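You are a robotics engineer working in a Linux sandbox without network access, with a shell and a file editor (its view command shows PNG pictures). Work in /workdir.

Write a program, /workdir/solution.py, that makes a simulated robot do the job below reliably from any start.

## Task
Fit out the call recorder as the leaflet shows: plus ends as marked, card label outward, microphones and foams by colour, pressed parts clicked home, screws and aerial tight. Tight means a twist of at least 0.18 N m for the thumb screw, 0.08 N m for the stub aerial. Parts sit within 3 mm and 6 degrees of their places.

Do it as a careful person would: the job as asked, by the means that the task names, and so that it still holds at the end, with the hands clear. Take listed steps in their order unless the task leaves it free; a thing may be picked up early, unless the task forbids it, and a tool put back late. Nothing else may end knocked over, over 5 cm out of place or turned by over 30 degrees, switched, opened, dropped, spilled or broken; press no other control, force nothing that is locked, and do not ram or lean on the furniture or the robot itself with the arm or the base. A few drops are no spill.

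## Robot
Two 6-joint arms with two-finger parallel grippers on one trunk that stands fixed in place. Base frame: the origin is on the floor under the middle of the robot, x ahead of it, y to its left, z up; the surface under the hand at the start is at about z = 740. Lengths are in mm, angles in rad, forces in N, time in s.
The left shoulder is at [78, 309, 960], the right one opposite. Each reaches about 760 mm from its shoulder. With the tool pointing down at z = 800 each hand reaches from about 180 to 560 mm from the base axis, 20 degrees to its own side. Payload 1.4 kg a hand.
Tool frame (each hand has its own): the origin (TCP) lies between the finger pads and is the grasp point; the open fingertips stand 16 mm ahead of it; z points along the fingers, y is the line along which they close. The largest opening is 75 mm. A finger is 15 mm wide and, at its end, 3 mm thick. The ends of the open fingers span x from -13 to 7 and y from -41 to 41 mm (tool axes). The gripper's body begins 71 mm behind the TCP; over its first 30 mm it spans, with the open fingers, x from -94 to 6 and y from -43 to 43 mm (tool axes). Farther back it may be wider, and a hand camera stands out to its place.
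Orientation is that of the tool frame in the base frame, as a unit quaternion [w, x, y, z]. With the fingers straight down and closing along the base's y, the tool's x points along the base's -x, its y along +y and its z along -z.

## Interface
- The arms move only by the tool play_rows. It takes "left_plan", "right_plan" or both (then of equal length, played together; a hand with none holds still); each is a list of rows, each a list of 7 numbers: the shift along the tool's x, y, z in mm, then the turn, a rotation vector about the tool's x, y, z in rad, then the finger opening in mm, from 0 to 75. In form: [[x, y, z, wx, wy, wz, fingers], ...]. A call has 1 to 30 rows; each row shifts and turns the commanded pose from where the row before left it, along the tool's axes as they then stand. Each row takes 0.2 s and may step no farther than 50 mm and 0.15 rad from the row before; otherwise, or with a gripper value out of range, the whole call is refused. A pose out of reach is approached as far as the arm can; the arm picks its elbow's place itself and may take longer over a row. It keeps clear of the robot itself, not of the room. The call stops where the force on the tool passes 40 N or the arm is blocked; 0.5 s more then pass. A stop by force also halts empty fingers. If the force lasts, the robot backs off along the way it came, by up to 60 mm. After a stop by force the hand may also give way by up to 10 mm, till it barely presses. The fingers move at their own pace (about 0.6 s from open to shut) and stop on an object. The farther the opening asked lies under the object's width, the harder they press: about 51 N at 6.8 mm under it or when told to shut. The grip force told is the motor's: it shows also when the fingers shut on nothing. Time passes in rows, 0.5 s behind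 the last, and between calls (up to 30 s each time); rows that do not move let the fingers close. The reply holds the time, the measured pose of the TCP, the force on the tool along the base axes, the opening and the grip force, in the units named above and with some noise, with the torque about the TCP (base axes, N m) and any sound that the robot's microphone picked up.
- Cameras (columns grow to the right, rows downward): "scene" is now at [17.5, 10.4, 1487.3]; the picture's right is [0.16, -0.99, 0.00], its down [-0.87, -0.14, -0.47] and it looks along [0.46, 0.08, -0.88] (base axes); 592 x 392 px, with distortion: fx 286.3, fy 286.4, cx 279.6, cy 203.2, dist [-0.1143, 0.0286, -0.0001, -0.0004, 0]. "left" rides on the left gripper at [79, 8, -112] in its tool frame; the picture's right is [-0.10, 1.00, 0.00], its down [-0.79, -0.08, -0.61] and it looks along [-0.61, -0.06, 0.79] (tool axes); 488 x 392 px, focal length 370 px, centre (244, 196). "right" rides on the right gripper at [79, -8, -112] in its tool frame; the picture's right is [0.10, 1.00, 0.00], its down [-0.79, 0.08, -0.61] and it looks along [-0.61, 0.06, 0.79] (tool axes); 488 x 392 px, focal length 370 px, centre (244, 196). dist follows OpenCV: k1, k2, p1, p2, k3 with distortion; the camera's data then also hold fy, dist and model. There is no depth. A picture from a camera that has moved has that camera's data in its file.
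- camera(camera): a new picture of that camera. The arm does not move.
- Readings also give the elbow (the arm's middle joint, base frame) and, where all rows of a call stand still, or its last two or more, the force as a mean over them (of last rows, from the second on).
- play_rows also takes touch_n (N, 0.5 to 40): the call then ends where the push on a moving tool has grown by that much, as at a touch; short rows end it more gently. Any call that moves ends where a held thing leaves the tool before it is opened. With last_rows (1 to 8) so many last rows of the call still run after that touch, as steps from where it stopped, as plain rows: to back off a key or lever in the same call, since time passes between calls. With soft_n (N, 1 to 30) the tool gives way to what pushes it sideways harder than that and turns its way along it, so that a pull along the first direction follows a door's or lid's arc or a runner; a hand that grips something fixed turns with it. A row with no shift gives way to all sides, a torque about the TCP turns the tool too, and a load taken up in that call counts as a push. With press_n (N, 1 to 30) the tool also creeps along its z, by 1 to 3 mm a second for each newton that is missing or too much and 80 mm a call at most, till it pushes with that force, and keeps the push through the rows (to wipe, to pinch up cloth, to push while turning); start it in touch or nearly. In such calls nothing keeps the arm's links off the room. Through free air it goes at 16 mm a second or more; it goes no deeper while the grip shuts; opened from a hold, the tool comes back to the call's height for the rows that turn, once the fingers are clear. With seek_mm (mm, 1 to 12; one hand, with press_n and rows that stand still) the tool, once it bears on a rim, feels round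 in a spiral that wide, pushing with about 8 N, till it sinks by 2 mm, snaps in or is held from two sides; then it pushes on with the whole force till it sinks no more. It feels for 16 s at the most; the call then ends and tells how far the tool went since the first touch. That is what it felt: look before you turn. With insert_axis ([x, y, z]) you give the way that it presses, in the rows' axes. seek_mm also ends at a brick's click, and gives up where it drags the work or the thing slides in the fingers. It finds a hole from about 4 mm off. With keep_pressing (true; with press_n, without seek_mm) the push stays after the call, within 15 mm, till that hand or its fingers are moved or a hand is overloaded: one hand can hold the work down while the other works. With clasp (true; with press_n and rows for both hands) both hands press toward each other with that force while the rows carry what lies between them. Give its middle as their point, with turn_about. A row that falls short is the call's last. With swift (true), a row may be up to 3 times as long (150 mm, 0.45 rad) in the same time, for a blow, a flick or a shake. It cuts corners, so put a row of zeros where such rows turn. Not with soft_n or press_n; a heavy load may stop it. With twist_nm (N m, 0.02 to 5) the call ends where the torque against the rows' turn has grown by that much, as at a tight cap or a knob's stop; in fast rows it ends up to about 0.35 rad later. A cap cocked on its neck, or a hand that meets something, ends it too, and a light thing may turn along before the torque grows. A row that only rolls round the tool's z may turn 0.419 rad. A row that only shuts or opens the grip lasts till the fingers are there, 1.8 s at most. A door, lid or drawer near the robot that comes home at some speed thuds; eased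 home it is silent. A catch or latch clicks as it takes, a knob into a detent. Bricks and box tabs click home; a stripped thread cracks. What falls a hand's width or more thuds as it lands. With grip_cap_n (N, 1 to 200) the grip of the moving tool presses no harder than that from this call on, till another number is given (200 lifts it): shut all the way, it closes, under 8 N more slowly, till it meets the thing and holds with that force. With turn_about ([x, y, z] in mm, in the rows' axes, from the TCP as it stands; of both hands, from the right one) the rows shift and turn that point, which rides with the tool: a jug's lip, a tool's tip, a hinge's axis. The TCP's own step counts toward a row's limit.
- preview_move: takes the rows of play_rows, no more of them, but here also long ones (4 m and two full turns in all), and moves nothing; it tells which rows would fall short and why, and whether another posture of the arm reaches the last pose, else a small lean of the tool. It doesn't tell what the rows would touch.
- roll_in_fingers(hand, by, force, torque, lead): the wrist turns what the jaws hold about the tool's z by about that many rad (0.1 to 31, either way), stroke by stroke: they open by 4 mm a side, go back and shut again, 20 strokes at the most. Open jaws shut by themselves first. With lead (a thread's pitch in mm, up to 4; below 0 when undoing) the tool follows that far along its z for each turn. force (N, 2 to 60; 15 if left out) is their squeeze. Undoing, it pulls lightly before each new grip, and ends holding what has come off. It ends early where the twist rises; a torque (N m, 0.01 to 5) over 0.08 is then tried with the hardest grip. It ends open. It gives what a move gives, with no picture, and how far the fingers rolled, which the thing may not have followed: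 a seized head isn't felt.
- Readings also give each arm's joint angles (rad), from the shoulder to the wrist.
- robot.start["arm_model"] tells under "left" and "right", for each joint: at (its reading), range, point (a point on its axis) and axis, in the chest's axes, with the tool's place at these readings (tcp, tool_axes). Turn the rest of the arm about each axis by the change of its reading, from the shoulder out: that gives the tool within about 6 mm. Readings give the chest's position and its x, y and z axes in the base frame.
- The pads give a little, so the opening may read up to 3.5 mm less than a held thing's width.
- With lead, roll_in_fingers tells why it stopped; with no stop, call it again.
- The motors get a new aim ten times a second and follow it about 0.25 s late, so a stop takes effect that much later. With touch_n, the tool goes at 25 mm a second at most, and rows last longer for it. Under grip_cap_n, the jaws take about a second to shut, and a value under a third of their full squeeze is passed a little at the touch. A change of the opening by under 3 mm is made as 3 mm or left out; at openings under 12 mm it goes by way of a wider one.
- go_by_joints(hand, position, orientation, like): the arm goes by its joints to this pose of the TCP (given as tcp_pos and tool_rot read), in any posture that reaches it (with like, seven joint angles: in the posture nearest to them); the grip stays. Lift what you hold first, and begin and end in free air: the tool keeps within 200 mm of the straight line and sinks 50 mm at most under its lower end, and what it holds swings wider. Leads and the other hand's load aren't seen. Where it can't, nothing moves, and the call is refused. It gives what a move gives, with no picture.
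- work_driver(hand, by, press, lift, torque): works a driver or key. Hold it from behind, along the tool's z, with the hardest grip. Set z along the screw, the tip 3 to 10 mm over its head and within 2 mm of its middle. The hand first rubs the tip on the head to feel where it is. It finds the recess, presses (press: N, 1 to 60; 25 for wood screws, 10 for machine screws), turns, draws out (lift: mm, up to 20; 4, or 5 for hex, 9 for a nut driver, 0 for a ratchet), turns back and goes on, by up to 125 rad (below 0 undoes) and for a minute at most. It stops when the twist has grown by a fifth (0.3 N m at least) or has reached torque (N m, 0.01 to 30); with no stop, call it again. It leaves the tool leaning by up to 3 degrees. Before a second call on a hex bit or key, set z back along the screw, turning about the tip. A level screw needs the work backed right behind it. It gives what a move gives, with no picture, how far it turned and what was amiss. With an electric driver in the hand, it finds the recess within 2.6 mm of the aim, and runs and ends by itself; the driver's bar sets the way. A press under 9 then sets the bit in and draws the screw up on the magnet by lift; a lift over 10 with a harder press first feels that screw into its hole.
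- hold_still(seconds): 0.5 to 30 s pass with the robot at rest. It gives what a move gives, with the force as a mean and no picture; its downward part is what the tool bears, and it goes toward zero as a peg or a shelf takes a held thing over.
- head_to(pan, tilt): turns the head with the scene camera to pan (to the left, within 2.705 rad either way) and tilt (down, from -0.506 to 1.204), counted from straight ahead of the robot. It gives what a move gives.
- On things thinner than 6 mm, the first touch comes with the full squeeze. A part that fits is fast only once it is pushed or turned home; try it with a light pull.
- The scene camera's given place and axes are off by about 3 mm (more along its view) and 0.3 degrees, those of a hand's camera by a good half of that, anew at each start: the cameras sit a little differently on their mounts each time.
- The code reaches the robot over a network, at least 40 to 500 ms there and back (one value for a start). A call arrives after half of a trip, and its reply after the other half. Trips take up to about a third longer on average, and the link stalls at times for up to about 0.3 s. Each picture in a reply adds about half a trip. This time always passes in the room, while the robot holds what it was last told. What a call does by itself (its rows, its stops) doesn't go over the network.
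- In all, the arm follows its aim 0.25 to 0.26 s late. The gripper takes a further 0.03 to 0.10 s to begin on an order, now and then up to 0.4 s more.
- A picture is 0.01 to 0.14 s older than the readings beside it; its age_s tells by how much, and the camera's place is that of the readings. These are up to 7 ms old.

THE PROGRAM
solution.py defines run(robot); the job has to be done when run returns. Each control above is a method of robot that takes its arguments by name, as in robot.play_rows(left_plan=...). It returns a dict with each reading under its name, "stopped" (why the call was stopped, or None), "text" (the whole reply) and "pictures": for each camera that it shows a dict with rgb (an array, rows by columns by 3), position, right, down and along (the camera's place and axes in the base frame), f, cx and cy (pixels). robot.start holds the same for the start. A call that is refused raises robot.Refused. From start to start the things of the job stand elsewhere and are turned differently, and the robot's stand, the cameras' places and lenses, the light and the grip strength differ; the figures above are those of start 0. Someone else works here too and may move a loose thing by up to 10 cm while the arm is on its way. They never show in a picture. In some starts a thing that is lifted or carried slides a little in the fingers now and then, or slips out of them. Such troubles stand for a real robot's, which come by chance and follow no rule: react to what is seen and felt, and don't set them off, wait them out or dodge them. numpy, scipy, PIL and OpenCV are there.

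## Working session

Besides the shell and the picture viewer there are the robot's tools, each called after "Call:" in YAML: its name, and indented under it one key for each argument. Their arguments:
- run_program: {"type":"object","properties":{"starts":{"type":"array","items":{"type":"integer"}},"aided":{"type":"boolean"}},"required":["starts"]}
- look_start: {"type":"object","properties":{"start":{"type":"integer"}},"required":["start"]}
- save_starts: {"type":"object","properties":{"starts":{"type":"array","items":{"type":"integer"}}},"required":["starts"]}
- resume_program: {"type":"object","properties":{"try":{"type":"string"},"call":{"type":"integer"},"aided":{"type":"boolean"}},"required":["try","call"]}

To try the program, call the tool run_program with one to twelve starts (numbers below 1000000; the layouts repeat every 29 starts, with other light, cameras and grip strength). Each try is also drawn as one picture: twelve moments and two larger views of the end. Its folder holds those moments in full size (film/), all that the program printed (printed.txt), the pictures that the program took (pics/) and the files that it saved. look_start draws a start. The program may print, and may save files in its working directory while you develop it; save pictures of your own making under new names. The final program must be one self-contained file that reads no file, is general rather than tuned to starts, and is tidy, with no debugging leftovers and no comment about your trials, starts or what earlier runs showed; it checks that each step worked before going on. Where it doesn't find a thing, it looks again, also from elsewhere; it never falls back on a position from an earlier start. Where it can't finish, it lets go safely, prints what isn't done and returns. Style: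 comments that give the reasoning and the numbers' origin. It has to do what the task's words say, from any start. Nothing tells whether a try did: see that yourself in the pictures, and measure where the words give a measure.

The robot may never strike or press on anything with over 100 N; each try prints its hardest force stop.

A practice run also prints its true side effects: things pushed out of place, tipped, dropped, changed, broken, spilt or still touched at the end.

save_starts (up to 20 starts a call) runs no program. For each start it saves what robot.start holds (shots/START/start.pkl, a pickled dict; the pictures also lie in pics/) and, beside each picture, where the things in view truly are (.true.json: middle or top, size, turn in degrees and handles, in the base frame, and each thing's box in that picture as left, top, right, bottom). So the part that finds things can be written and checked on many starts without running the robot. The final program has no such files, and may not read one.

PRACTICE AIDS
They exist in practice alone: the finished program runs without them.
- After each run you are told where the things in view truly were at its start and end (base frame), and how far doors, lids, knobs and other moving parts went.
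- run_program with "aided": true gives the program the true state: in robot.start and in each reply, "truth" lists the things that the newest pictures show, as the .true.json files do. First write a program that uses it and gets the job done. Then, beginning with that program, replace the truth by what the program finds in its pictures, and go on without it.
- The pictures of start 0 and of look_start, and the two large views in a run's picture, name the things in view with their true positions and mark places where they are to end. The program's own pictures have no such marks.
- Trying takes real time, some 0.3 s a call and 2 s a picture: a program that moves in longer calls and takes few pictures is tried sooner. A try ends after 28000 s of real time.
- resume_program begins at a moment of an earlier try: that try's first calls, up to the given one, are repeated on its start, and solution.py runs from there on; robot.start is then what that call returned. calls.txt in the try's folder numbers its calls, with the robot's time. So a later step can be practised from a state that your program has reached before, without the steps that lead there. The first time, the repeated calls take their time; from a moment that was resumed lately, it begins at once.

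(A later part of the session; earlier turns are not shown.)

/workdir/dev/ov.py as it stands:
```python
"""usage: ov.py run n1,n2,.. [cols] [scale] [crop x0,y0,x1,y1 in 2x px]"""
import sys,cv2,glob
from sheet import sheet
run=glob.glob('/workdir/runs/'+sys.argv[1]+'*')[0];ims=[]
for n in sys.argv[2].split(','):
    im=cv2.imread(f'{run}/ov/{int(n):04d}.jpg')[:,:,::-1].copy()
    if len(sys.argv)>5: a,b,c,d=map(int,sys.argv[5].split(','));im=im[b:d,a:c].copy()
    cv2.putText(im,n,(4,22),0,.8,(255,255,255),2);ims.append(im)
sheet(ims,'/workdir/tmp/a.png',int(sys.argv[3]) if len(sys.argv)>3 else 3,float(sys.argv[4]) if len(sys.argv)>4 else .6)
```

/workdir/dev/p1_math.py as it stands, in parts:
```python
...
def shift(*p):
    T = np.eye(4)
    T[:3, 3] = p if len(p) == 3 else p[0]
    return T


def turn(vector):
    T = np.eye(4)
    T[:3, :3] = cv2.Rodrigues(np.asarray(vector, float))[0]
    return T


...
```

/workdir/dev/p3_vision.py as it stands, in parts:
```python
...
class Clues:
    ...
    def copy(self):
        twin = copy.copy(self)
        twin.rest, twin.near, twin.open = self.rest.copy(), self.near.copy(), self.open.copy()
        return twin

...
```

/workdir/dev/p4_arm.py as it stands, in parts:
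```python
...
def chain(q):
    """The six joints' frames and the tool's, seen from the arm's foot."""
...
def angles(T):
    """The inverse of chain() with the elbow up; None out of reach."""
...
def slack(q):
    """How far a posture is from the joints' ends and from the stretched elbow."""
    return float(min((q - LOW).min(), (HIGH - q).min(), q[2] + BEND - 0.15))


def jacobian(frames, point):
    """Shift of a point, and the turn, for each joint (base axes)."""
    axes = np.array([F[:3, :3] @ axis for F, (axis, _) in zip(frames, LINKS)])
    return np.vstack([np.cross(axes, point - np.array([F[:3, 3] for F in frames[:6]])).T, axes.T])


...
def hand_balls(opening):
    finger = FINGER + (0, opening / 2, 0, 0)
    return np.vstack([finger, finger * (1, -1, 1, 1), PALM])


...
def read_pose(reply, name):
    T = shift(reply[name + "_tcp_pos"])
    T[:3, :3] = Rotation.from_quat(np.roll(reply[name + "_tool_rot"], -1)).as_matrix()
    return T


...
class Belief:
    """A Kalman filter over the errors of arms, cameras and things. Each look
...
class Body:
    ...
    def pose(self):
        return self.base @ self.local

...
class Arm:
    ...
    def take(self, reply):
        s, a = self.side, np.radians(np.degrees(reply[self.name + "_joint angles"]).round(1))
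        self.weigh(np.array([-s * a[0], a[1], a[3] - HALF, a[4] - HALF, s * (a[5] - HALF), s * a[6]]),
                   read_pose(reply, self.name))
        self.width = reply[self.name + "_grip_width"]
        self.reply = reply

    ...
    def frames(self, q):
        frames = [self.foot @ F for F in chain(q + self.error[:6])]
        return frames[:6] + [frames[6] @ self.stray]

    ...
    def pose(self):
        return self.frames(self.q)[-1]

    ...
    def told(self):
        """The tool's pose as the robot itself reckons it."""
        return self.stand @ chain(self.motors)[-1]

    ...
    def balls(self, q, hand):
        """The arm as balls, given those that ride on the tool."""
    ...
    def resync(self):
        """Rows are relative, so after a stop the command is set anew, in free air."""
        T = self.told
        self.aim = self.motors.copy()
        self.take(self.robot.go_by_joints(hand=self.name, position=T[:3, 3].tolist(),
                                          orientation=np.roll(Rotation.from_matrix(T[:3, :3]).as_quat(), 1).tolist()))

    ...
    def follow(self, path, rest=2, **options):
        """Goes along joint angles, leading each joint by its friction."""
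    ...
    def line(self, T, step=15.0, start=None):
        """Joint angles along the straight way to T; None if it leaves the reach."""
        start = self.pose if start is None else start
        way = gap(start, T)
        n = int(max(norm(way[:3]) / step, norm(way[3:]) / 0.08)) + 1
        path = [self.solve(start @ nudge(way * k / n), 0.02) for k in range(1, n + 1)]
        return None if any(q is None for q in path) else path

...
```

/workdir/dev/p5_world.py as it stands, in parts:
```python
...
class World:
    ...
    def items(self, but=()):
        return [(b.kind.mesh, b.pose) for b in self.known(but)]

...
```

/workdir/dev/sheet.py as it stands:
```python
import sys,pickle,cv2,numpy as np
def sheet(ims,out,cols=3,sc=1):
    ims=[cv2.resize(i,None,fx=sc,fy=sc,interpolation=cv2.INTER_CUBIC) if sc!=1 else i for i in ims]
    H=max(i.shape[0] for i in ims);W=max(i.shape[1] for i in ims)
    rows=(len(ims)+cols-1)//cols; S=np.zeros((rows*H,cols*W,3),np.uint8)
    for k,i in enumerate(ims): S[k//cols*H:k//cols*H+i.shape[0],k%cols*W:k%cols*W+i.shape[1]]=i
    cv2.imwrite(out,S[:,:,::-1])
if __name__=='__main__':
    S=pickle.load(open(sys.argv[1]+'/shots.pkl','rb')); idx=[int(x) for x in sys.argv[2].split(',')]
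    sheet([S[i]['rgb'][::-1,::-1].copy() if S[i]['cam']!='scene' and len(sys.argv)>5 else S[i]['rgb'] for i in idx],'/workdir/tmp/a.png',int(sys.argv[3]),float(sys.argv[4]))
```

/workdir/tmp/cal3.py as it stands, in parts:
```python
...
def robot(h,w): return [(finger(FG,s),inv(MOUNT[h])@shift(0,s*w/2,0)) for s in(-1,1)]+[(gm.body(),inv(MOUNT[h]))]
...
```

View /workdir/runs/014_start45/film.png

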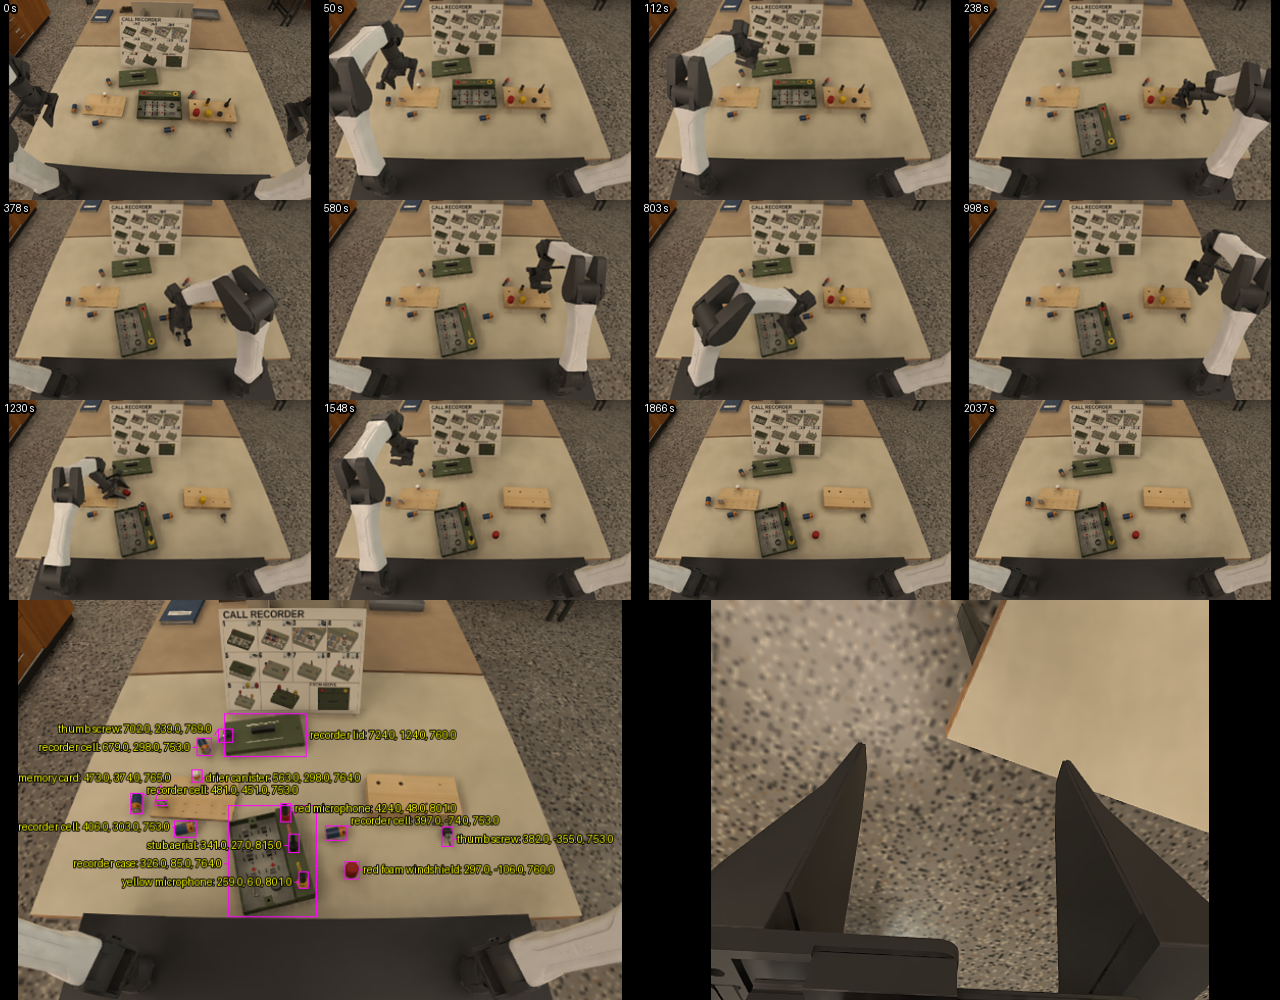

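```bash
cd /workdir && python dev/ov.py 014_start45 598,601,699,702,719,620 3 0.55; ls runs/014_start45/ov | tr '\n' ' ' | cut -c1500-1900
```

```text
jpg 0688.pkl 0692.jpg 0692.pkl 0699.jpg 0699.pkl 0702.jpg 0702.pkl 0724.jpg 0724.pkl 0728.jpg 0728.pkl 0730.jpg 0730.pkl 0738.jpg 0738.pkl 0747.jpg 0747.pkl 0754.jpg 0754.pkl 0761.jpg 0761.pkl 0768.jpg 0768.pkl 0775.jpg 0775.pkl 0778.jpg 0778.pkl 0780.jpg 0780.pkl 0782.jpg 0782.pkl 0785.jpg 0785.pkl 0792.jpg 0792.pkl 0799.jpg 0799.pkl 0801.jpg 0801.pkl 0804.jpg 0804.pkl 0812.jpg 0812.pkl 0814.jpg 0[ WARN:0@0.033] global loadsave.cpp:275 findDecoder imread_('/workdir/runs/014_start45/ov/0719.jpg'): can't open/read file: check file path/integrity
Traceback (most recent call last):
  File "/workdir/dev/ov.py", line 6, in <module>
    im=cv2.imread(f'{run}/ov/{int(n):04d}.jpg')[:,:,::-1].copy()
       ~~~~~~~~~~~~~~~~~~~~~~~~~~~~~~~~~~~~~~~~^^^^^^^^^^
TypeError: 'NoneType' object is not subscriptable
```

View /workdir/tmp/a.png

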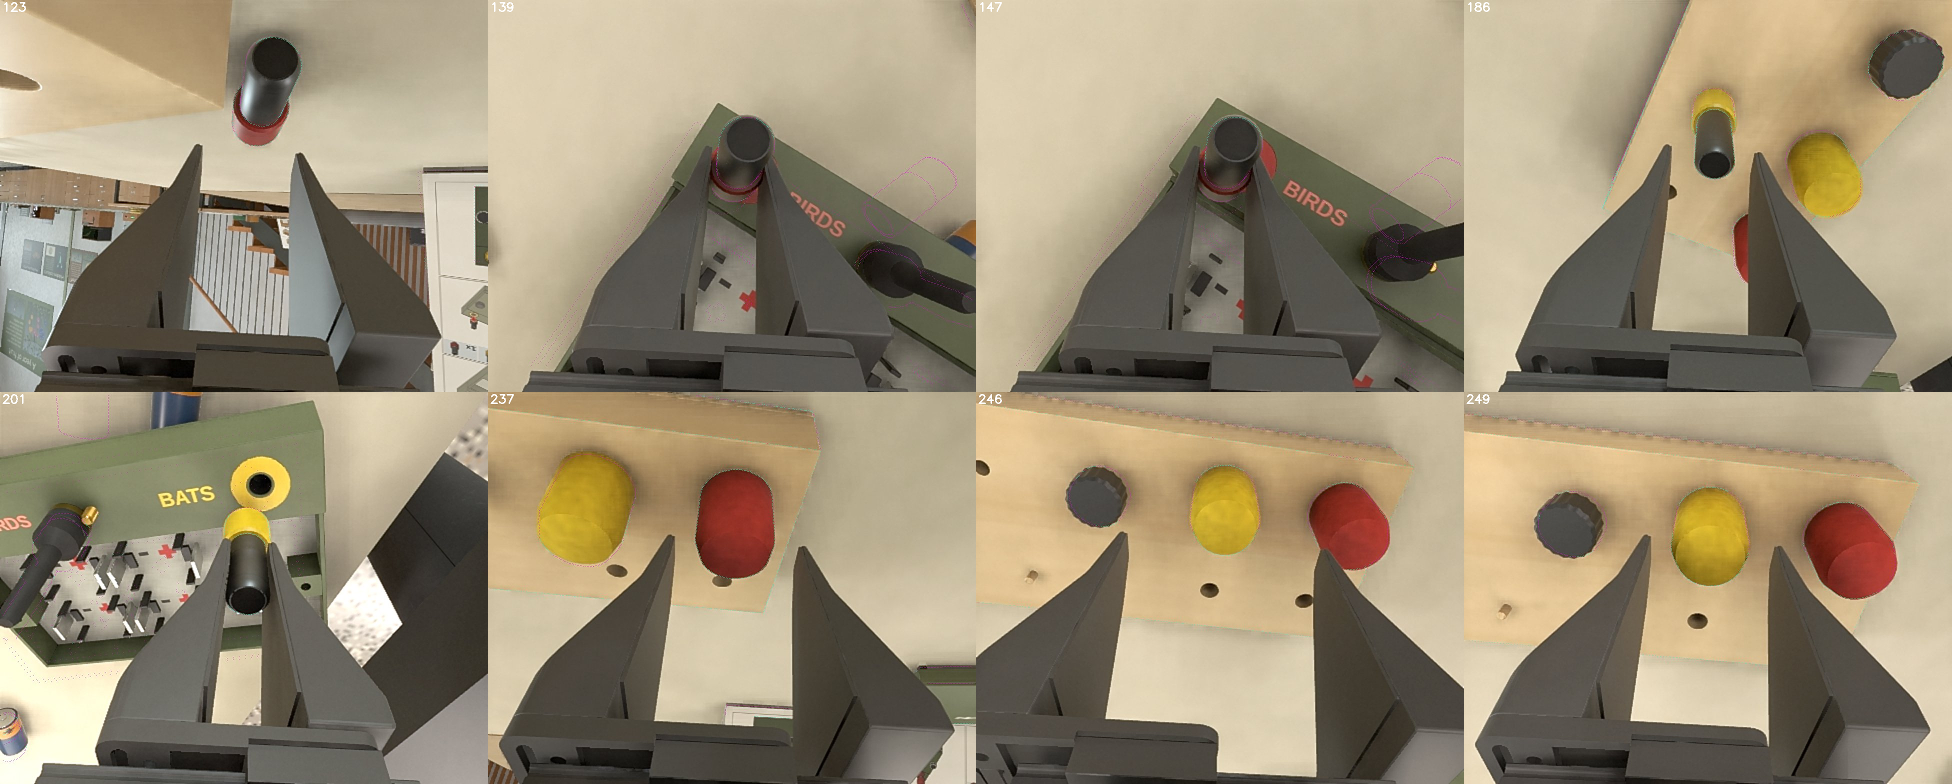

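```bash
cd /workdir && cat > dev/ov.py <<'E'
"""usage: ov.py run n1,n2,.. [cols] [scale] [crop x0,y0,x1,y1 in 2x px]"""
import sys,cv2,glob,os
from sheet import sheet
run=glob.glob('/workdir/runs/'+sys.argv[1]+'*')[0];ims=[]
have=[int(os.path.basename(p)[:4]) for p in glob.glob(run+'/ov/*.jpg')]
for n in sys.argv[2].split(','):
    n=min(have,key=lambda k:abs(k-int(n)))
    im=cv2.imread(f'{run}/ov/{n:04d}.jpg')[:,:,::-1].copy()
    if len(sys.argv)>5: a,b,c,d=map(int,sys.argv[5].split(','));im=im[b:d,a:c].copy()
    cv2.putText(im,str(n),(4,22),0,.8,(255,255,255),2);ims.append(im)
sheet(ims,'/workdir/tmp/a.png',int(sys.argv[3]) if len(sys.argv)>3 else 3,float(sys.argv[4]) if len(sys.argv)>4 else .6)
E
python dev/ov.py 014_start45 598,601,699,702,724,620 3 0.5
```

```text
(no output)
```

View /workdir/tmp/a.png

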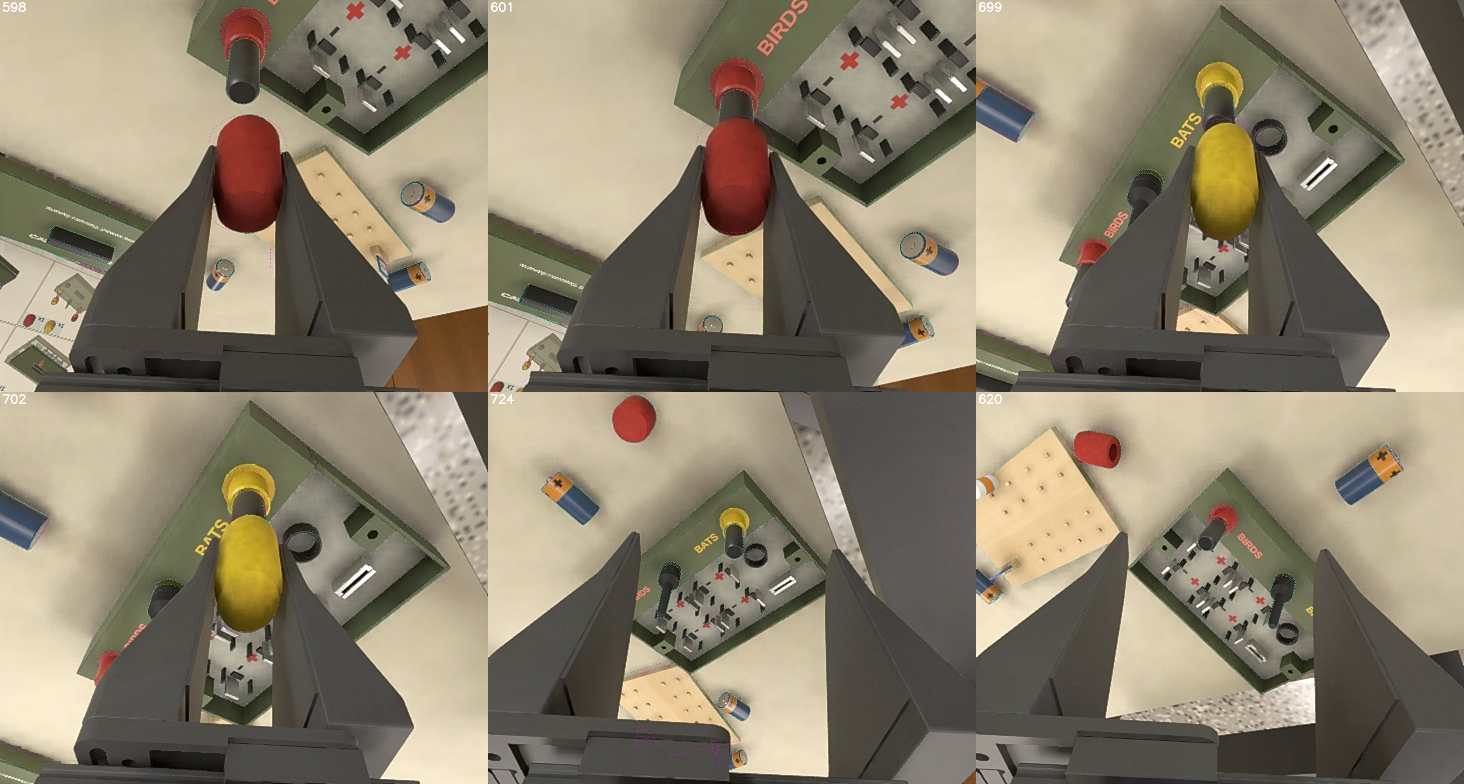

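```bash
cd /workdir
cp solution.py dev/drv1.py; cat > solution.py <<'E'
import sys; sys.path.insert(0,'/workdir/dev')
from hx import *
def run(robot):
    r=robot.start;n='right';T=read_pose(r,n);print(T[:3,3],T[:3,2],r[n+'_grip_width'])
    def tr():
        t=robot.camera(camera=n)['truth'];print([(x['name'],x.get('middle'),x.get('turn')) for x in t if any(k in x['name'] for k in('screw','lid','case'))][:4])
    print(robot.camera(camera=n)['truth'][0]);tr()
    axis=(T[:3,:3].T@-Z).tolist()
    r=robot.play_rows(right_plan=[[0,0,0,0,0,0,0]]*3,press_n=8,seek_mm=5,insert_axis=axis)
    print(r['text']);U=read_pose(r,n);print((U-T)[:3,3],gap(T,U));tr()
    r=robot.hold_still(seconds=1);U=read_pose(r,n);print((U-T)[:3,3],r[n+'_force'])
    r=robot.play_rows(right_plan=[[0,0,0,0,0,0,0]]*3);U=read_pose(r,n);print((U-T)[:3,3],r[n+'_force'])
    r=robot.play_rows(right_plan=[[0,0,0,0,0,0,40]]*3);U=read_pose(r,n);print((U-T)[:3,3],r[n+'_force']);tr()
E
```

```text
(no output)
```

Call:
resume_program:
  try: "014_start43"
  call: 335
  aided: true

```text
start 43: the program ran to its end; ended at 526 s after 8 calls; force stops 0; side effects: rec lid is still touched; rec screw is still touched; picture: runs/015_start43/film.png
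truly, at the start (base frame, mm): recorder case middle [629.0, -104.0, 764.0], turned -115.0 degrees; drier canister middle [536.0, 172.0, 764.0], turned -19.0 degrees; recorder lid middle [665.0, 196.0, 760.0], turned -104.0 degrees; recorder cell middle [352.0, -38.0, 753.0], turned 53.0 degrees; recorder cell middle [318.0, 176.0, 753.0], turned 5.0 degrees; recorder cell middle [404.0, -112.0, 753.0], turned -40.0 degrees; recorder cell middle [344.0, 225.0, 753.0], turned 170.0 degrees; memory card middle [439.0, 241.0, 765.0], turned -92.0 degrees; thumb screw middle [246.0, -327.0, 753.0], turned -125.0 degrees; thumb screw middle [387.0, -479.0, 752.0], turned 162.0 degrees; stub aerial middle [500.0, -455.0, 804.0], turned -84.0 degrees; red microphone middle [580.0, -296.0, 750.0], turned -121.0 degrees; yellow microphone middle [544.0, -411.0, 750.0], turned 2.0 degrees; red foam windshield middle [418.0, -298.0, 790.0], turned -84.0 degrees; yellow foam windshield middle [424.0, -358.0, 790.0], turned -84.0 degrees; cell board middle [472.0, 162.0, 750.0], turned -92.0 degrees
truly, at the end (base frame, mm): recorder case middle [327.0, -63.0, 764.0], turned 179.0 degrees; drier canister middle [536.0, 172.0, 764.0], turned -19.0 degrees; recorder lid middle [327.0, -42.0, 782.0], turned 179.0 degrees; recorder cell middle [316.0, 95.0, 753.0], turned 135.0 degrees; recorder cell middle [318.0, 176.0, 753.0], turned 5.0 degrees; recorder cell middle [259.0, 59.0, 753.0], turned -90.0 degrees; recorder cell middle [344.0, 225.0, 753.0], turned 170.0 degrees; memory card middle [439.0, 241.0, 765.0], turned -92.0 degrees; thumb screw middle [225.0, -40.0, 791.0], turned -67.0 degrees; red microphone middle [580.0, -296.0, 750.0], turned -121.0 degrees;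 yellow microphone middle [544.0, -411.0, 750.0], turned 2.0 degrees; cell board middle [472.0, 162.0, 750.0], turned -92.0 degrees; drilled block middle [460.0, -384.0, 759.0], turned -84.0 degrees
[233.1 -63.7 830.7] [-0.4   0.69 -0.6 ] 22.7
{'name': 'recorder case', 'centre': [326.0, -63.0, 764.0], 'size': [230.0, 162.0, 49.0], 'yaw': 179.0, 'tilt': 0, 'foot_top_z': [740.0, 789.0]}
[('recorder case', None, None), ('recorder lid', None, None), ('thumb screw', None, None), ('thumb screw', None, None)]
t: 520.8
left_tcp_pos: [126.8, 551.7, 1013.5]
left_tool_rot: [-0.001, -0.61, 0.792, 0.001]
left_force: [0.3, 1.2, 0.1]
left_mean force: [0.13, 0.6, 0.05]
left_torque: [0.03, 0.03, 0.0]
left_grip_width: 74.9
left_grip_force: 0.0
left_joint angles: [-1.311, 0.129, 0.0, 1.555, 1.457, 1.573, 0.002]
left_elbow: [73.9, 352.0, 1222.0]
right_tcp_pos: [230.5, -61.7, 807.1]
right_tool_rot: [-0.27, 0.732, -0.457, -0.428]
right_force: [6.2, -4.8, 11.7]
right_mean force: [0.78, -2.38, 7.84]
right_torque: [0.22, 0.22, -0.02]
right_grip_width: 20.5
right_grip_force: 50.1
right_joint angles: [0.515, 0.339, 0.0, 2.449, 0.239, 0.513, -1.442]
right_elbow: [154.0, -247.0, 1208.9]
right joints allow a turn about the tool's z of: [3.84, -0.349]
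the right tool went since the first touch: [-0.4, -1.9, -3.1]
chest position: [0.0, -0.1, 960.0]
chest axes: [[1.0, 0.0, 0.0], [0.0, 1.0, 0.0001], [0.0, -0.0001, 1.0]]
head pan, tilt: [-0.002, 1.028]
[ -2.6   2.  -23.6] [17.06 -0.19 16.63  0.06 -0.14 -0.05]
[('recorder case', None, None), ('recorder lid', None, None), ('thumb screw', None, None), ('thumb screw', None, None)]
[ -2.6   2.  -23.6] [5.6, -5.6, 12.7]
[ -2.6   2.  -23.6] [5.2, -5.0, 12.4]
[-10.2  -2.4 -31.9] [0.4, -1.1, 7.1]
[('recorder case', None, None), ('recorder lid', None, None), ('thumb screw', None, None), ('thumb screw', None, None)]
```

```bash
cd /workdir; cat > solution.py <<'E'
import sys; sys.path.insert(0,'/workdir/dev')
from hx import *
def run(robot):
    n='right';a=Arm(robot,Belief(),n);a.grip=0
    def tr(keys=('screw','case')):
        t=robot.camera(camera=n)['truth'];return [(x['centre'],x['tilt']) for x in t if any(k in x['name'] for k in keys) and abs(x['centre'][1])<130]
    def lead():
        fr=a.frames(a.q);r=a.reply
        return -(jacobian(fr,fr[-1][:3,3]).T@np.r_[r.get(n+'_mean force',r[n+'_force']),np.array(r[n+'_torque'])*1e3])/STIFF
    def seek(press,wide):
        t0=a.reply['t'];T=a.pose
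        a.take(robot.play_rows(right_plan=[[0,0,0,0,0,0,0]]*3,press_n=press,seek_mm=wide,insert_axis=(a.told[:3,:3].T@-Z).tolist()))
        r=a.reply;print('  seek',round(r['t']-t0,1),(a.pose-T)[:3,3],r[n+'_force'],a.width,r['stopped'],[l for l in r['text'].split('\n') if 'touch' in l or 'heard' in l or 'seek' in l],flush=True)
    T0=a.pose;q0=a.q.copy()
    def sync():
        T=a.pose;t0=a.reply['t']
        try: a.resync();print('  sync',round(a.reply['t']-t0,1),(a.pose-T)[:3,3],a.reply[n+'_force'],a.reply['stopped'],a.width)
        except robot.Refused as e: print('refused',e);a.aim=a.motors+lead()
    sync()
    for k,(dx,dy,press,wide) in enumerate([(3,0,8,5),(-3,0,8,5),(0,3,8,5),(0,-3,8,5),(4,3,5,7),(-3,-4,5,7),(2,2,3,5),(-2,2,3,5)]):
        G=shift(dx,dy,4)@T0
        a.follow(a.line(shift(0,0,10)@T0,4));a.follow(a.line(G,3))
        print(k,(dx,dy,press,wide),'start',(a.pose-T0)[:3,3],'lead',(a.aim-a.motors)*1e3,lead()*1e3,tr())
        seek(press,wide);print('  end',(a.pose-T0)[:3,3],tr())
        sync()
        a.follow(a.line(shift(0,0,T0[2,3]+8-a.pose[2,3])@a.pose,3))
E
```

```text
(no output)
```

Call:
resume_program:
  try: "014_start43"
  call: 335
  aided: true

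```text
start 43: the program ran to its end; ended at 675 s after 57 calls; force stops 0; side effects: none; picture: runs/016_start43/film.png
truly, at the start (base frame, mm): recorder case middle [629.0, -104.0, 764.0], turned -115.0 degrees; drier canister middle [536.0, 172.0, 764.0], turned -19.0 degrees; recorder lid middle [665.0, 196.0, 760.0], turned -104.0 degrees; recorder cell middle [352.0, -38.0, 753.0], turned 53.0 degrees; recorder cell middle [318.0, 176.0, 753.0], turned 5.0 degrees; recorder cell middle [404.0, -112.0, 753.0], turned -40.0 degrees; recorder cell middle [344.0, 225.0, 753.0], turned 170.0 degrees; memory card middle [439.0, 241.0, 765.0], turned -92.0 degrees; thumb screw middle [246.0, -327.0, 753.0], turned -125.0 degrees; thumb screw middle [387.0, -479.0, 752.0], turned 162.0 degrees; stub aerial middle [500.0, -455.0, 804.0], turned -84.0 degrees; red microphone middle [580.0, -296.0, 750.0], turned -121.0 degrees; yellow microphone middle [544.0, -411.0, 750.0], turned 2.0 degrees; red foam windshield middle [418.0, -298.0, 790.0], turned -84.0 degrees; yellow foam windshield middle [424.0, -358.0, 790.0], turned -84.0 degrees; cell board middle [472.0, 162.0, 750.0], turned -92.0 degrees
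truly, at the end (base frame, mm): recorder case middle [328.0, -64.0, 764.0], turned 179.0 degrees; drier canister middle [536.0, 172.0, 764.0], turned -19.0 degrees; recorder lid middle [329.0, -43.0, 782.0], turned 179.0 degrees; recorder cell middle [316.0, 95.0, 753.0], turned 135.0 degrees; recorder cell middle [318.0, 176.0, 753.0], turned 5.0 degrees; recorder cell middle [259.0, 59.0, 753.0], turned -90.0 degrees; recorder cell middle [344.0, 225.0, 753.0], turned 170.0 degrees; memory card middle [439.0, 241.0, 765.0], turned -92.0 degrees; thumb screw middle [227.0, -41.0, 790.0], turned -86.0 degrees; thumb screw middle [387.0, -479.0, 752.0], turned 162.0 degrees; red microphone middle [580.0, -296.0, 750.0], turned -121.0 degrees; cell board middle [472.0, 162.0, 750.0], turned -92.0 degrees; drilled block middle [460.0, -384.0, 759.0], turned -84.0 degrees
went since the first touch: [5.4, 3.6, -18.0]']
  end [  1.53  -1.09 -29.08] [([328.0, -64.0, 764.0], 0), ([227.0, -41.0, 791.0], 0)]
  sync 1.0 [ 0.12 -0.16  0.18] [-0.1, -1.8, 2.2] None 0.0
4 (4, 3, 5, 7) start [2.37 2.66 1.31] lead [  5.35  12.75 -18.47  -3.44 -13.91  -4.95] [ -3.44  -2.36 -10.68 -53.09  -9.61  11.38] [([328.0, -64.0, 764.0], 0), ([227.0, -41.0, 791.0], 0)]
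  seek 11.9 [  7.5    0.31 -15.51] [0.7, 0.0, 0.0] 0.0 stopped in row 3 (right hand): it sank and bears again, or is held from two sides; the commanded pose is now the measured one ['the right tool went since the first touch: [7.7, -0.6, -11.6]']
  end [  9.87   2.97 -14.19] [([328.0, -64.0, 764.0], 0), ([227.0, -41.0, 791.0], 0)]
  sync 1.0 [0.09 0.01 0.07] [0.9, -0.4, -0.2] None 0.0
5 (-3, -4, 5, 7) start [-2.78 -3.4   6.51] lead [  5.88 -17.88  20.9  -26.48 -12.89 -12.68] [ 3.52  1.7   6.51 26.7   4.29 -4.81] [([328.0, -64.0, 764.0], 0), ([227.0, -41.0, 791.0], 0)]
  seek 15.8 [  4.6    1.4  -35.64] [0.3, -1.6, 4.3] 0.0 stopped in row 3 (right hand): it sank and bears again, or is held from two sides; the commanded pose is now the measured one ['the right tool went since the first touch: [3.6, -0.1, -22.3]']
  end [  1.82  -2.   -29.14] [([328.0, -64.0, 764.0], 0), ([227.0, -41.0, 790.0], 0)]
  sync 1.1 [0.19 0.11 0.16] [-0.1, -1.3, 2.1] None 0.0
6 (2, 2, 3, 5) start [0.87 0.44 2.19] lead [ 11.41  15.57 -19.19  -8.62 -16.75  -8.2 ] [ -2.61  -1.39  -8.1  -40.07 -10.45   9.48] [([328.0, -64.0, 764.0], 0), ([227.0, -41.0, 790.0], 0)]
  seek 15.2 [  5.33  -2.4  -13.46] [0.6, -0.4, 2.9] 0.0 stopped in row 3 (right hand): it sank and bears again, or is held from two sides; the commanded pose is now the measured one ['the right tool went since the first touch: [3.9, -3.6, -6.8]']
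  end [  6.2   -1.96 -11.27] [([328.0, -64.0, 764.0], 0), ([227.0, -41.0, 790.0], 0)]
  sync 1.1 [-0.13  0.    0.17] [-0.4, -0.9, 0.8] None 0.0
7 (-2, 2, 3, 5) start [-2.29  0.55  3.31] lead [ 11.79  19.79   8.18 -10.08 -14.81  -7.4 ] [ 1.29  1.71  0.4  -6.35 -6.07  0.43] [([328.0, -64.0, 764.0], 0), ([227.0, -41.0, 790.0], 0)]
  seek 16.8 [ -0.85  -5.56 -13.36] [0.4, -0.9, 2.5] 0.0 stopped in row 3 (right hand): it sank and bears again, or is held from two sides; the commanded pose is now the measured one ['the right tool went since the first touch: [0.7, -4.8, -6.8]']
  end [ -3.14  -5.01 -10.05] [([328.0, -64.0, 764.0], 0), ([227.0, -41.0, 790.0], 0)]
  sync 1.0 [-0.    0.03  0.07] [-0.4, -0.9, 2.0] None 0.0
```

```bash
cd /workdir; cat runs/016_start43/printed.txt | head -20
```

```text
  sync 0.8 [-0.24  0.28  0.18] [0.4, 0.0, 0.2] None 22.7
0 (3, 0, 8, 5) start [0.77 0.7  2.27] lead [-12.05  17.11 -17.03  -4.8    1.6   15.84] [ -5.32  -1.64  -8.4  -42.88 -19.76  12.36] [([326.0, -63.0, 764.0], 0), ([227.0, -45.0, 812.0], 8)]
  seek 18.7 [ -2.41  -4.68 -32.08] [-0.3, -0.3, 2.5] 0.0 stopped in row 3 (right hand): the held thing left the tool; the commanded pose is now the measured one ['the right tool went since the first touch: [-2.1, -8.5, -11.3]']
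  end [ -1.65  -3.97 -29.82] [([328.0, -64.0, 764.0], 0), ([227.0, -41.0, 791.0], 0)]
  sync 1.1 [-0.17  0.16  0.25] [-0.1, 0.2, 1.5] None 0.0
1 (-3, 0, 8, 5) start [-3.32 -0.29  2.8 ] lead [  8.61  15.18  11.04  -7.67 -15.61  -5.78] [ 2.7   3.66  3.12  2.28 -4.24 -0.47] [([328.0, -64.0, 764.0], 0), ([227.0, -41.0, 791.0], 0)]
  seek 13.7 [  4.3   -1.78 -31.99] [1.0, -1.7, 3.2] 0.0 stopped in row 3 (right hand): it sank and bears again, or is held from two sides; the commanded pose is now the measured one ['the right tool went since the first touch: [6.7, -0.9, -23.9]']
  end [  0.98  -2.07 -29.19] [([328.0, -64.0, 764.0], 0), ([227.0, -41.0, 791.0], 0)]
  sync 1.0 [0.11 0.07 0.14] [1.1, -0.2, 1.6] None 0.0
2 (0, 3, 8, 5) start [-0.89  3.09  3.02] lead [  5.04  18.43   9.28  -4.27 -12.82   2.6 ] [ 2.09  4.13  2.78 -1.35 -7.   -1.4 ] [([328.0, -64.0, 764.0], 0), ([227.0, -41.0, 791.0], 0)]
  seek 17.9 [-2.22 -3.61 -9.41] [4.8, -7.0, 10.7] 0.0 None ['the right tool went since the first touch: [0.1, -3.9, -4.5]']
  end [-3.12 -0.52 -6.38] [([328.0, -64.0, 764.0], 0), ([227.0, -41.0, 790.0], 0)]
  sync 1.1 [0.72 0.19 0.65] [1.4, -2.9, 2.4] None 0.0
3 (0, -3, 8, 5) start [-1.82 -3.81  2.45] lead [ -3.    11.97  12.81 -19.32 -17.29  -3.09] [ -1.24   3.03   2.85  -3.73 -24.59   7.97] [([328.0, -64.0, 764.0], 0), ([227.0, -41.0, 791.0], 0)]
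  seek 4.4 [  3.35   2.72 -31.53] [1.0, -2.3, 4.6] 0.0 stopped in row 3 (right hand): it sank and bears again, or is held from two sides; the commanded pose is now the measured one ['the right tool went since the first touch: [5.4, 3.6, -18.0]']
  end [  1.53  -1.09 -29.08] [([328.0, -64.0, 764.0], 0), ([227.0, -41.0, 791.0], 0)]
  sync 1.0 [ 0.12 -0.16  0.18] [-0.1, -1.8, 2.2] None 0.0
4 (4, 3, 5, 7) start [2.37 2.66 1.31] lead [  5.35  12.75 -18.47  -3.44 -13.91  -4.95] [ -3.44  -2.36 -10.68 -53.09  -9.61  11.38] [([328.0, -64.0, 764.0], 0), ([227.0, -41.0, 791.0], 0)]
  seek 11.9 [  7.5    0.31 -15.51] [0.7, 0.0, 0.0] 0.0 stopped in row 3 (right hand): it sank and bears again, or is held from two sides; the commanded pose is now the measured one ['the right tool went since the first touch: [7.7, -0.6, -11.6]']
  end [  9.87   2.97 -14.19] [([328.0, -64.0, 764.0], 0), ([227.0, -41.0, 791.0], 0)]
```

```bash
cd /workdir; grep -v "still?\| turn [0-9]* .*-0.0[0-5][0-9]* 2[0-9]\|  err\| look \|inspect\|survey" runs/014_start55/printed.txt | sed 's/np.float64//g' | cut -c1-150 | head -75
```

```text
[66 135] case: staying 9.077366428228117 best [(1.4), (1.4), (1.4)]
[66 135] case to [310. -50.] -1.5707963267948968 right 45 [ 0. -0. -1.] []
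[82 158] at grip [-0.96 -0.1  -1.17  0.   -0.    0.  ]
[83 159] shut 44.9 52.0
[84 162] lifted [ 3.69  8.58 11.16 -0.04  0.02  0.  ]
[93 174] down [ 2.9   5.03 -1.19 -0.01  0.01  0.  ] [-1.4, -0.8, -2.6]
[103 185] case: staying 0.0 best [(1.4), (1.4), (1.4)]
[103 185] located case:[-0.2  0.3  1.3] lid:[ 2.2 -3.4  0.5] block:[ 1.3 -1.  -4. ] red foam:[ 1.4 -0.  -1.5] yellow foam:[ 0.1 -0.5 -1.7] red microph
[103 185] relay lid left 13.8 [320. 330. 740.] [0. 0. 1.]
[115 212] at grip [-1.33  0.06 -1.55  0.01  0.   -0.  ]
[116 214] shut 69.4 52.2
[117 217] lifted [ 4.69  0.7   4.16  0.   -0.   -0.  ]
[126 232] down [ 0.54 -0.56  1.09  0.   -0.   -0.01] [0.3, 1.4, 2.8]
[136 243] ===== lid lid left 2.4 [ 0. -0. -1.]
[147 259] at grip [ 1.38  0.96  2.16 -0.    0.    0.  ]
[148 260] shut 13.6 52.2
[149 263] lifted [ 2.15 -0.17 -0.07  0.    0.01  0.  ]
[164 282] in hand [ 2.8   0.13  2.02  0.   -0.01  0.  ] case:[-0.5 -0.8  1.4] lid:[ 0.2 -2.8  1.3]
[166 285] dipped [ 0.73 -0.68 10.63] [-1.5, 3.1, 1.7]
[167 286] glided 7.6 [ 1.15 -1.43 10.84] [-0.1, 1.1, 2.8]
[168 288] glided -1.4 [ 1.31 -1.71 10.61] [-1.7, 0.0, 5.2]
Trying again: the lid stuck 11 mm over its place
[186 308] in hand [ 2.75  0.12  1.98  0.   -0.01  0.  ] case:[-0.4 -0.8  1.4] lid:[ 0.5 -2.7  1.4]
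[192 315] dipped [ 1.03 -0.57 11.29] [-1.5, 1.7, 2.4]
[193 316] glided 8.3 [ 1.59 -1.46 11.45] [-0.2, 0.9, 2.3]
[194 318] glided -0.7 [ 1.97 -2.36 10.67] [0.2, 1.0, 5.1]
Trying again: the lid stuck 11 mm over its place
[212 337] in hand [ 2.78  0.08  1.95  0.   -0.01  0.  ] case:[-0.4 -0.8  1.5] lid:[ 0.8 -2.   1.7]
[216 342] dipped [ 0.61 -1.31 11.23] [-2.4, 1.0, 2.1]
[217 344] glided 8.2 [ 0.85 -1.62 11.39] [-0.7, -0.4, 2.5]
[218 345] glided -0.8 [ 1.15 -1.68 10.93] [-1.2, 1.1, 5.4]
Trying again: the lid stuck 11 mm over its place
[225 360] down [ 0.18  0.07 -0.79 -0.    0.    0.  ] [0.5, 0.1, 0.1]
Not done: lid
[230 366] ===== thumb screw screw 1 right 4.1 [-0.26  0.51 -0.82]
[247 390] at grip [-0.85 -0.27 -0.19 -0.   -0.   -0.  ]
[248 391] shut 24.1 52.1
[249 394] lifted [-0.99  0.01  1.37 -0.   -0.   -0.01]
[265 415] in hand [ 0.13  0.15  0.22  0.   -0.05 -0.  ] case:[-0.5 -1.3  1.3] lid:[ 2.3 -1.4  0.8] screw 1:[1.7 1.7 0.2]
[274 426] dipped [-0.76  1.56 27.59] [0.0, -0.7, 0.0]
[275 427] glided 18.6 [-1.82  0.85 23.29] [-1.4, -5.5, 1.0]
[276 429] glided 9.6 [-1.19  1.98 13.28] [-0.5, -2.3, 1.1]
[277 431] glided 0.6 [-1.2   1.74  4.59] [0.0, -1.6, 1.3]
[307 474] at grip [ 20.38  15.7  -27.98  -0.07   0.05   0.01]
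[307 474] stroke 2.6179938779914944 [ 0.42  0.11  0.99 -0.82 -0.2   0.84]
[308 477] shut 0.0 13.5 [ 17.91  14.74 -28.32  -0.07   0.06  -0.02]
[309 479]  turn 0 [-32.17 -25.75 -52.05   0.08  -0.24   0.04] [-2.7, -0.7, -0.6] [-0.05, -0.01, 0.04] -0.037 0.0
[310 481]  turn 6 [-44.08  -0.33 -54.75  -0.1   -0.26   0.05] [1.3, 0.7, 0.6] [-0.03, 0.0, 0.02] -0.036 0.0
[311 483]  turn 12 [-36.07  28.38 -54.82  -0.24  -0.15   0.05] [1.5, -0.2, 0.3] [0.01, 0.05, 0.02] -0.037 0.0
[312 485]  turn 18 [-14.4   44.2  -54.97  -0.29  -0.     0.06] [2.5, -0.2, 0.5] [-0.04, 0.0, 0.02] -0.018 0.0
[320 492] truth [216.0, 300.0, 763.0] yaw -76.0 tilt 0
[322 501] shut 0.0 0.0 [-20.83 -40.32 -57.85   0.21  -0.21   0.07]
[323 503]  turn 0 [-35.06 -23.22 -51.92   0.07  -0.26   0.06] [-2.2, -0.3, -0.2] [-0.02, -0.01, 0.02] -0.021 0.0
[324 505]  turn 6 [-45.35   0.22 -54.6   -0.1   -0.27   0.05] [1.3, 0.6, -0.6] [-0.06, -0.01, 0.0] -0.035 0.0
[325 507]  turn 12 [-37.08  29.59 -54.95  -0.24  -0.16   0.05] [2.3, 0.9, 0.5] [-0.02, 0.01, 0.02] -0.03 0.0
[326 509]  turn 18 [-14.19  42.77 -54.45  -0.28  -0.     0.04] [1.3, 1.0, 0.0] [-0.02, 0.01, 0.03] -0.032 0.0
[334 516] truth [216.0, 300.0, 763.0] yaw -76.0 tilt 0
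[336 525] shut 0.0 0.1 [-20.21 -40.67 -56.97   0.21  -0.21   0.07]
[337 527]  turn 0 [-35.87 -24.01 -51.61   0.07  -0.26   0.04] [-2.2, -0.7, 0.3] [0.03, 0.02, 0.0] -0.038 0.0
[338 529]  turn 6 [-46.87   1.88 -54.64  -0.1   -0.27   0.05] [1.7, 0.6, -0.6] [0.0, -0.04, 0.03] -0.03 0.0
[339 530]  turn 12 [-36.48  29.12 -54.91  -0.24  -0.16   0.05] [1.4, 0.4, -1.3] [-0.02, 0.02, 0.02] -0.028 0.0
[340 532]  turn 18 [-15.46  44.   -54.84  -0.29  -0.01   0.05] [1.6, 0.1, 0.4] [-0.04, 0.01, 0.03] -0.031 0.0
[348 540] truth [216.0, 300.0, 763.0] yaw -76.0 tilt 0
[350 548] shut 0.0 1.6 [-18.98 -39.41 -55.94   0.21  -0.2    0.07]
[351 550]  turn 0 [-35.23 -23.65 -50.43   0.07  -0.26   0.03] [-0.7, -0.5, -0.9] [0.02, 0.01, 0.05] -0.042 0.0
[352 552]  turn 6 [-46.14   0.69 -53.47  -0.1   -0.27   0.05] [1.5, 0.9, -1.4] [0.0, -0.01, -0.01] -0.035 0.0
[353 554]  turn 12 [-36.45  29.22 -54.48  -0.24  -0.16   0.05] [2.4, 1.3, 0.3] [-0.03, 0.01, 0.03] -0.032 0.0
[354 556]  turn 18 [-14.17  43.87 -54.5   -0.29  -0.01   0.04] [0.9, 0.0, -0.3] [-0.01, -0.03, 0.03] -0.028 0.0
[362 563] truth [216.0, 300.0, 763.0] yaw -76.0 tilt 0
[364 571] shut 0.0 0.1 [-20.87 -41.85 -56.98   0.22  -0.21   0.07]
[365 574]  turn 0 [-35.75 -25.09 -50.59   0.08  -0.26   0.04] [-2.0, -0.1, 0.4] [-0.01, 0.01, 0.03] -0.041 0.0
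[366 575]  turn 6 [-46.55   1.07 -53.55  -0.09  -0.27   0.05] [1.9, 1.1, -0.9] [-0.03, -0.04, 0.01] -0.035 0.0
[367 577]  turn 12 [-36.7   30.09 -53.28  -0.24  -0.16   0.05] [2.0, 1.1, -1.0] [-0.02, 0.04, 0.0] -0.032 0.0
[368 579]  turn 18 [-14.68  45.05 -54.55  -0.29  -0.01   0.04] [2.2, 0.3, -0.3] [-0.02, 0.0, 0.01] -0.03 0.0
[376 586] truth [216.0, 300.0, 763.0] yaw -76.0 tilt 0
```

View /workdir/runs/014_start55/film.png

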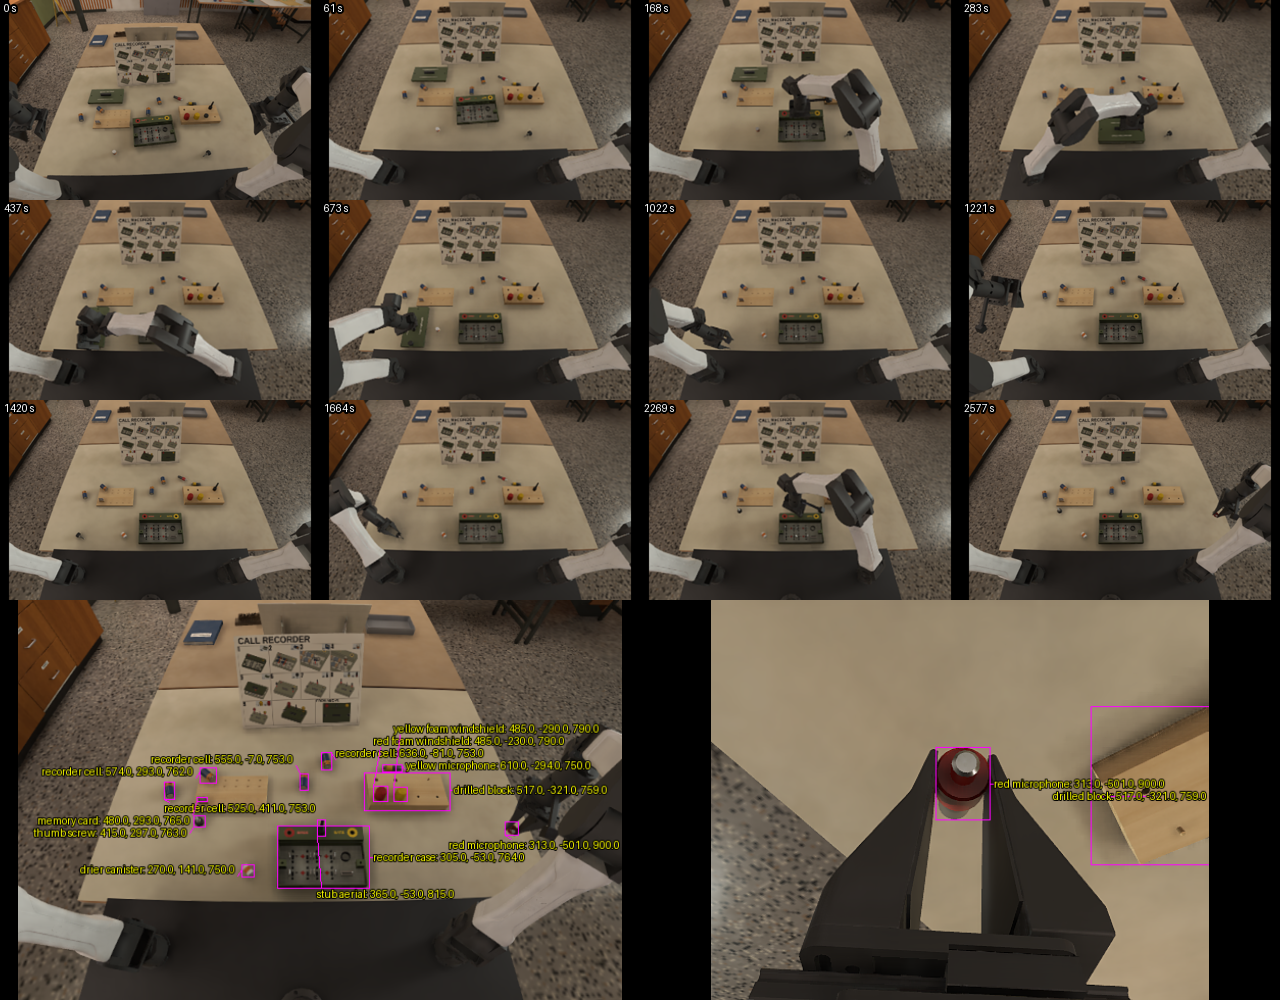

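```bash
cd /workdir; cat > solution.py <<'E'
import sys; sys.path.insert(0,'/workdir/dev')
from hx import *
def run(robot):
    B=Belief();arms=[Arm(robot,B,n) for n in('left','right')];rng=np.random.default_rng(int(abs(robot.start['left_tcp_pos'][0])*10))
    for a in arms: a.resync()
    data=[]
    def both(aims,rest):
        plans={}
        for a,aim in zip(arms,aims):
            n=max(int(np.abs(x-b.aim).max()/0.08)+1 for b,x in zip(arms,aims))
            poses=[chain(a.aim+(aim-a.aim)*k/n)[-1] for k in range(n+1)]
            plans[a.name+'_plan']=[[*map(float,gap(A,C)),75.] for A,C in zip(poses,poses[1:])]+[[0,0,0,0,0,0,75.]]*rest
        for k in range(0,n+rest,30):
            r=robot.play_rows(**{key:v[k:k+30] for key,v in plans.items()})
        for a,aim in zip(arms,aims):
            a.take(r);a.aim=aim.copy() if not r['stopped'] else a.motors.copy()
        if r['stopped']: print(r['stopped'])
        data.append([np.r_[r['t'],rest,a.aim,a.motors,r[a.name+'_force'],r[a.name+'_torque']] for a in arms])
    def posture(a):
        while True:
            d=rng.uniform(230,640);b=rng.uniform(-.35,.7)*a.side;tilt=rng.choice([0,0,.4,.7,.9]);az=rng.uniform(-np.pi,np.pi)
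            T=shift(d*np.cos(b),d*np.sin(b),rng.uniform(-35,10))@turn(az*Z)@turn(-tilt*Y)@turn(rng.uniform(-3,3)*Z)@DOWN
            q=angles(T)
            if q is not None and slack(q)>.12 and a.balls(q,hand_balls(75))[:,2].min()>880 and a.pose is not None: return q
    for p in range(14):
        qs=[posture(a) for a in arms]
        both(qs,2)
        for k in range(14):
            # random small steps of random subsets of joints
            aims=[]
            for a,q in zip(arms,qs):
                step=rng.choice([0,1],6,p=[.25,.75])*rng.choice([-1,1],6)
                aim=np.where(step!=0,a.motors+step*(DRAG*rng.uniform(.6,1.5,6)+rng.choice([.002,.006,.015],6)),a.aim)
                aims.append(np.clip(aim,q-.08,q+.08))
            both(aims,1)
            if k%5==4: both(aims,4)
    np.save('fr.npy',np.array(data))
E
```

```text
(no output)
```

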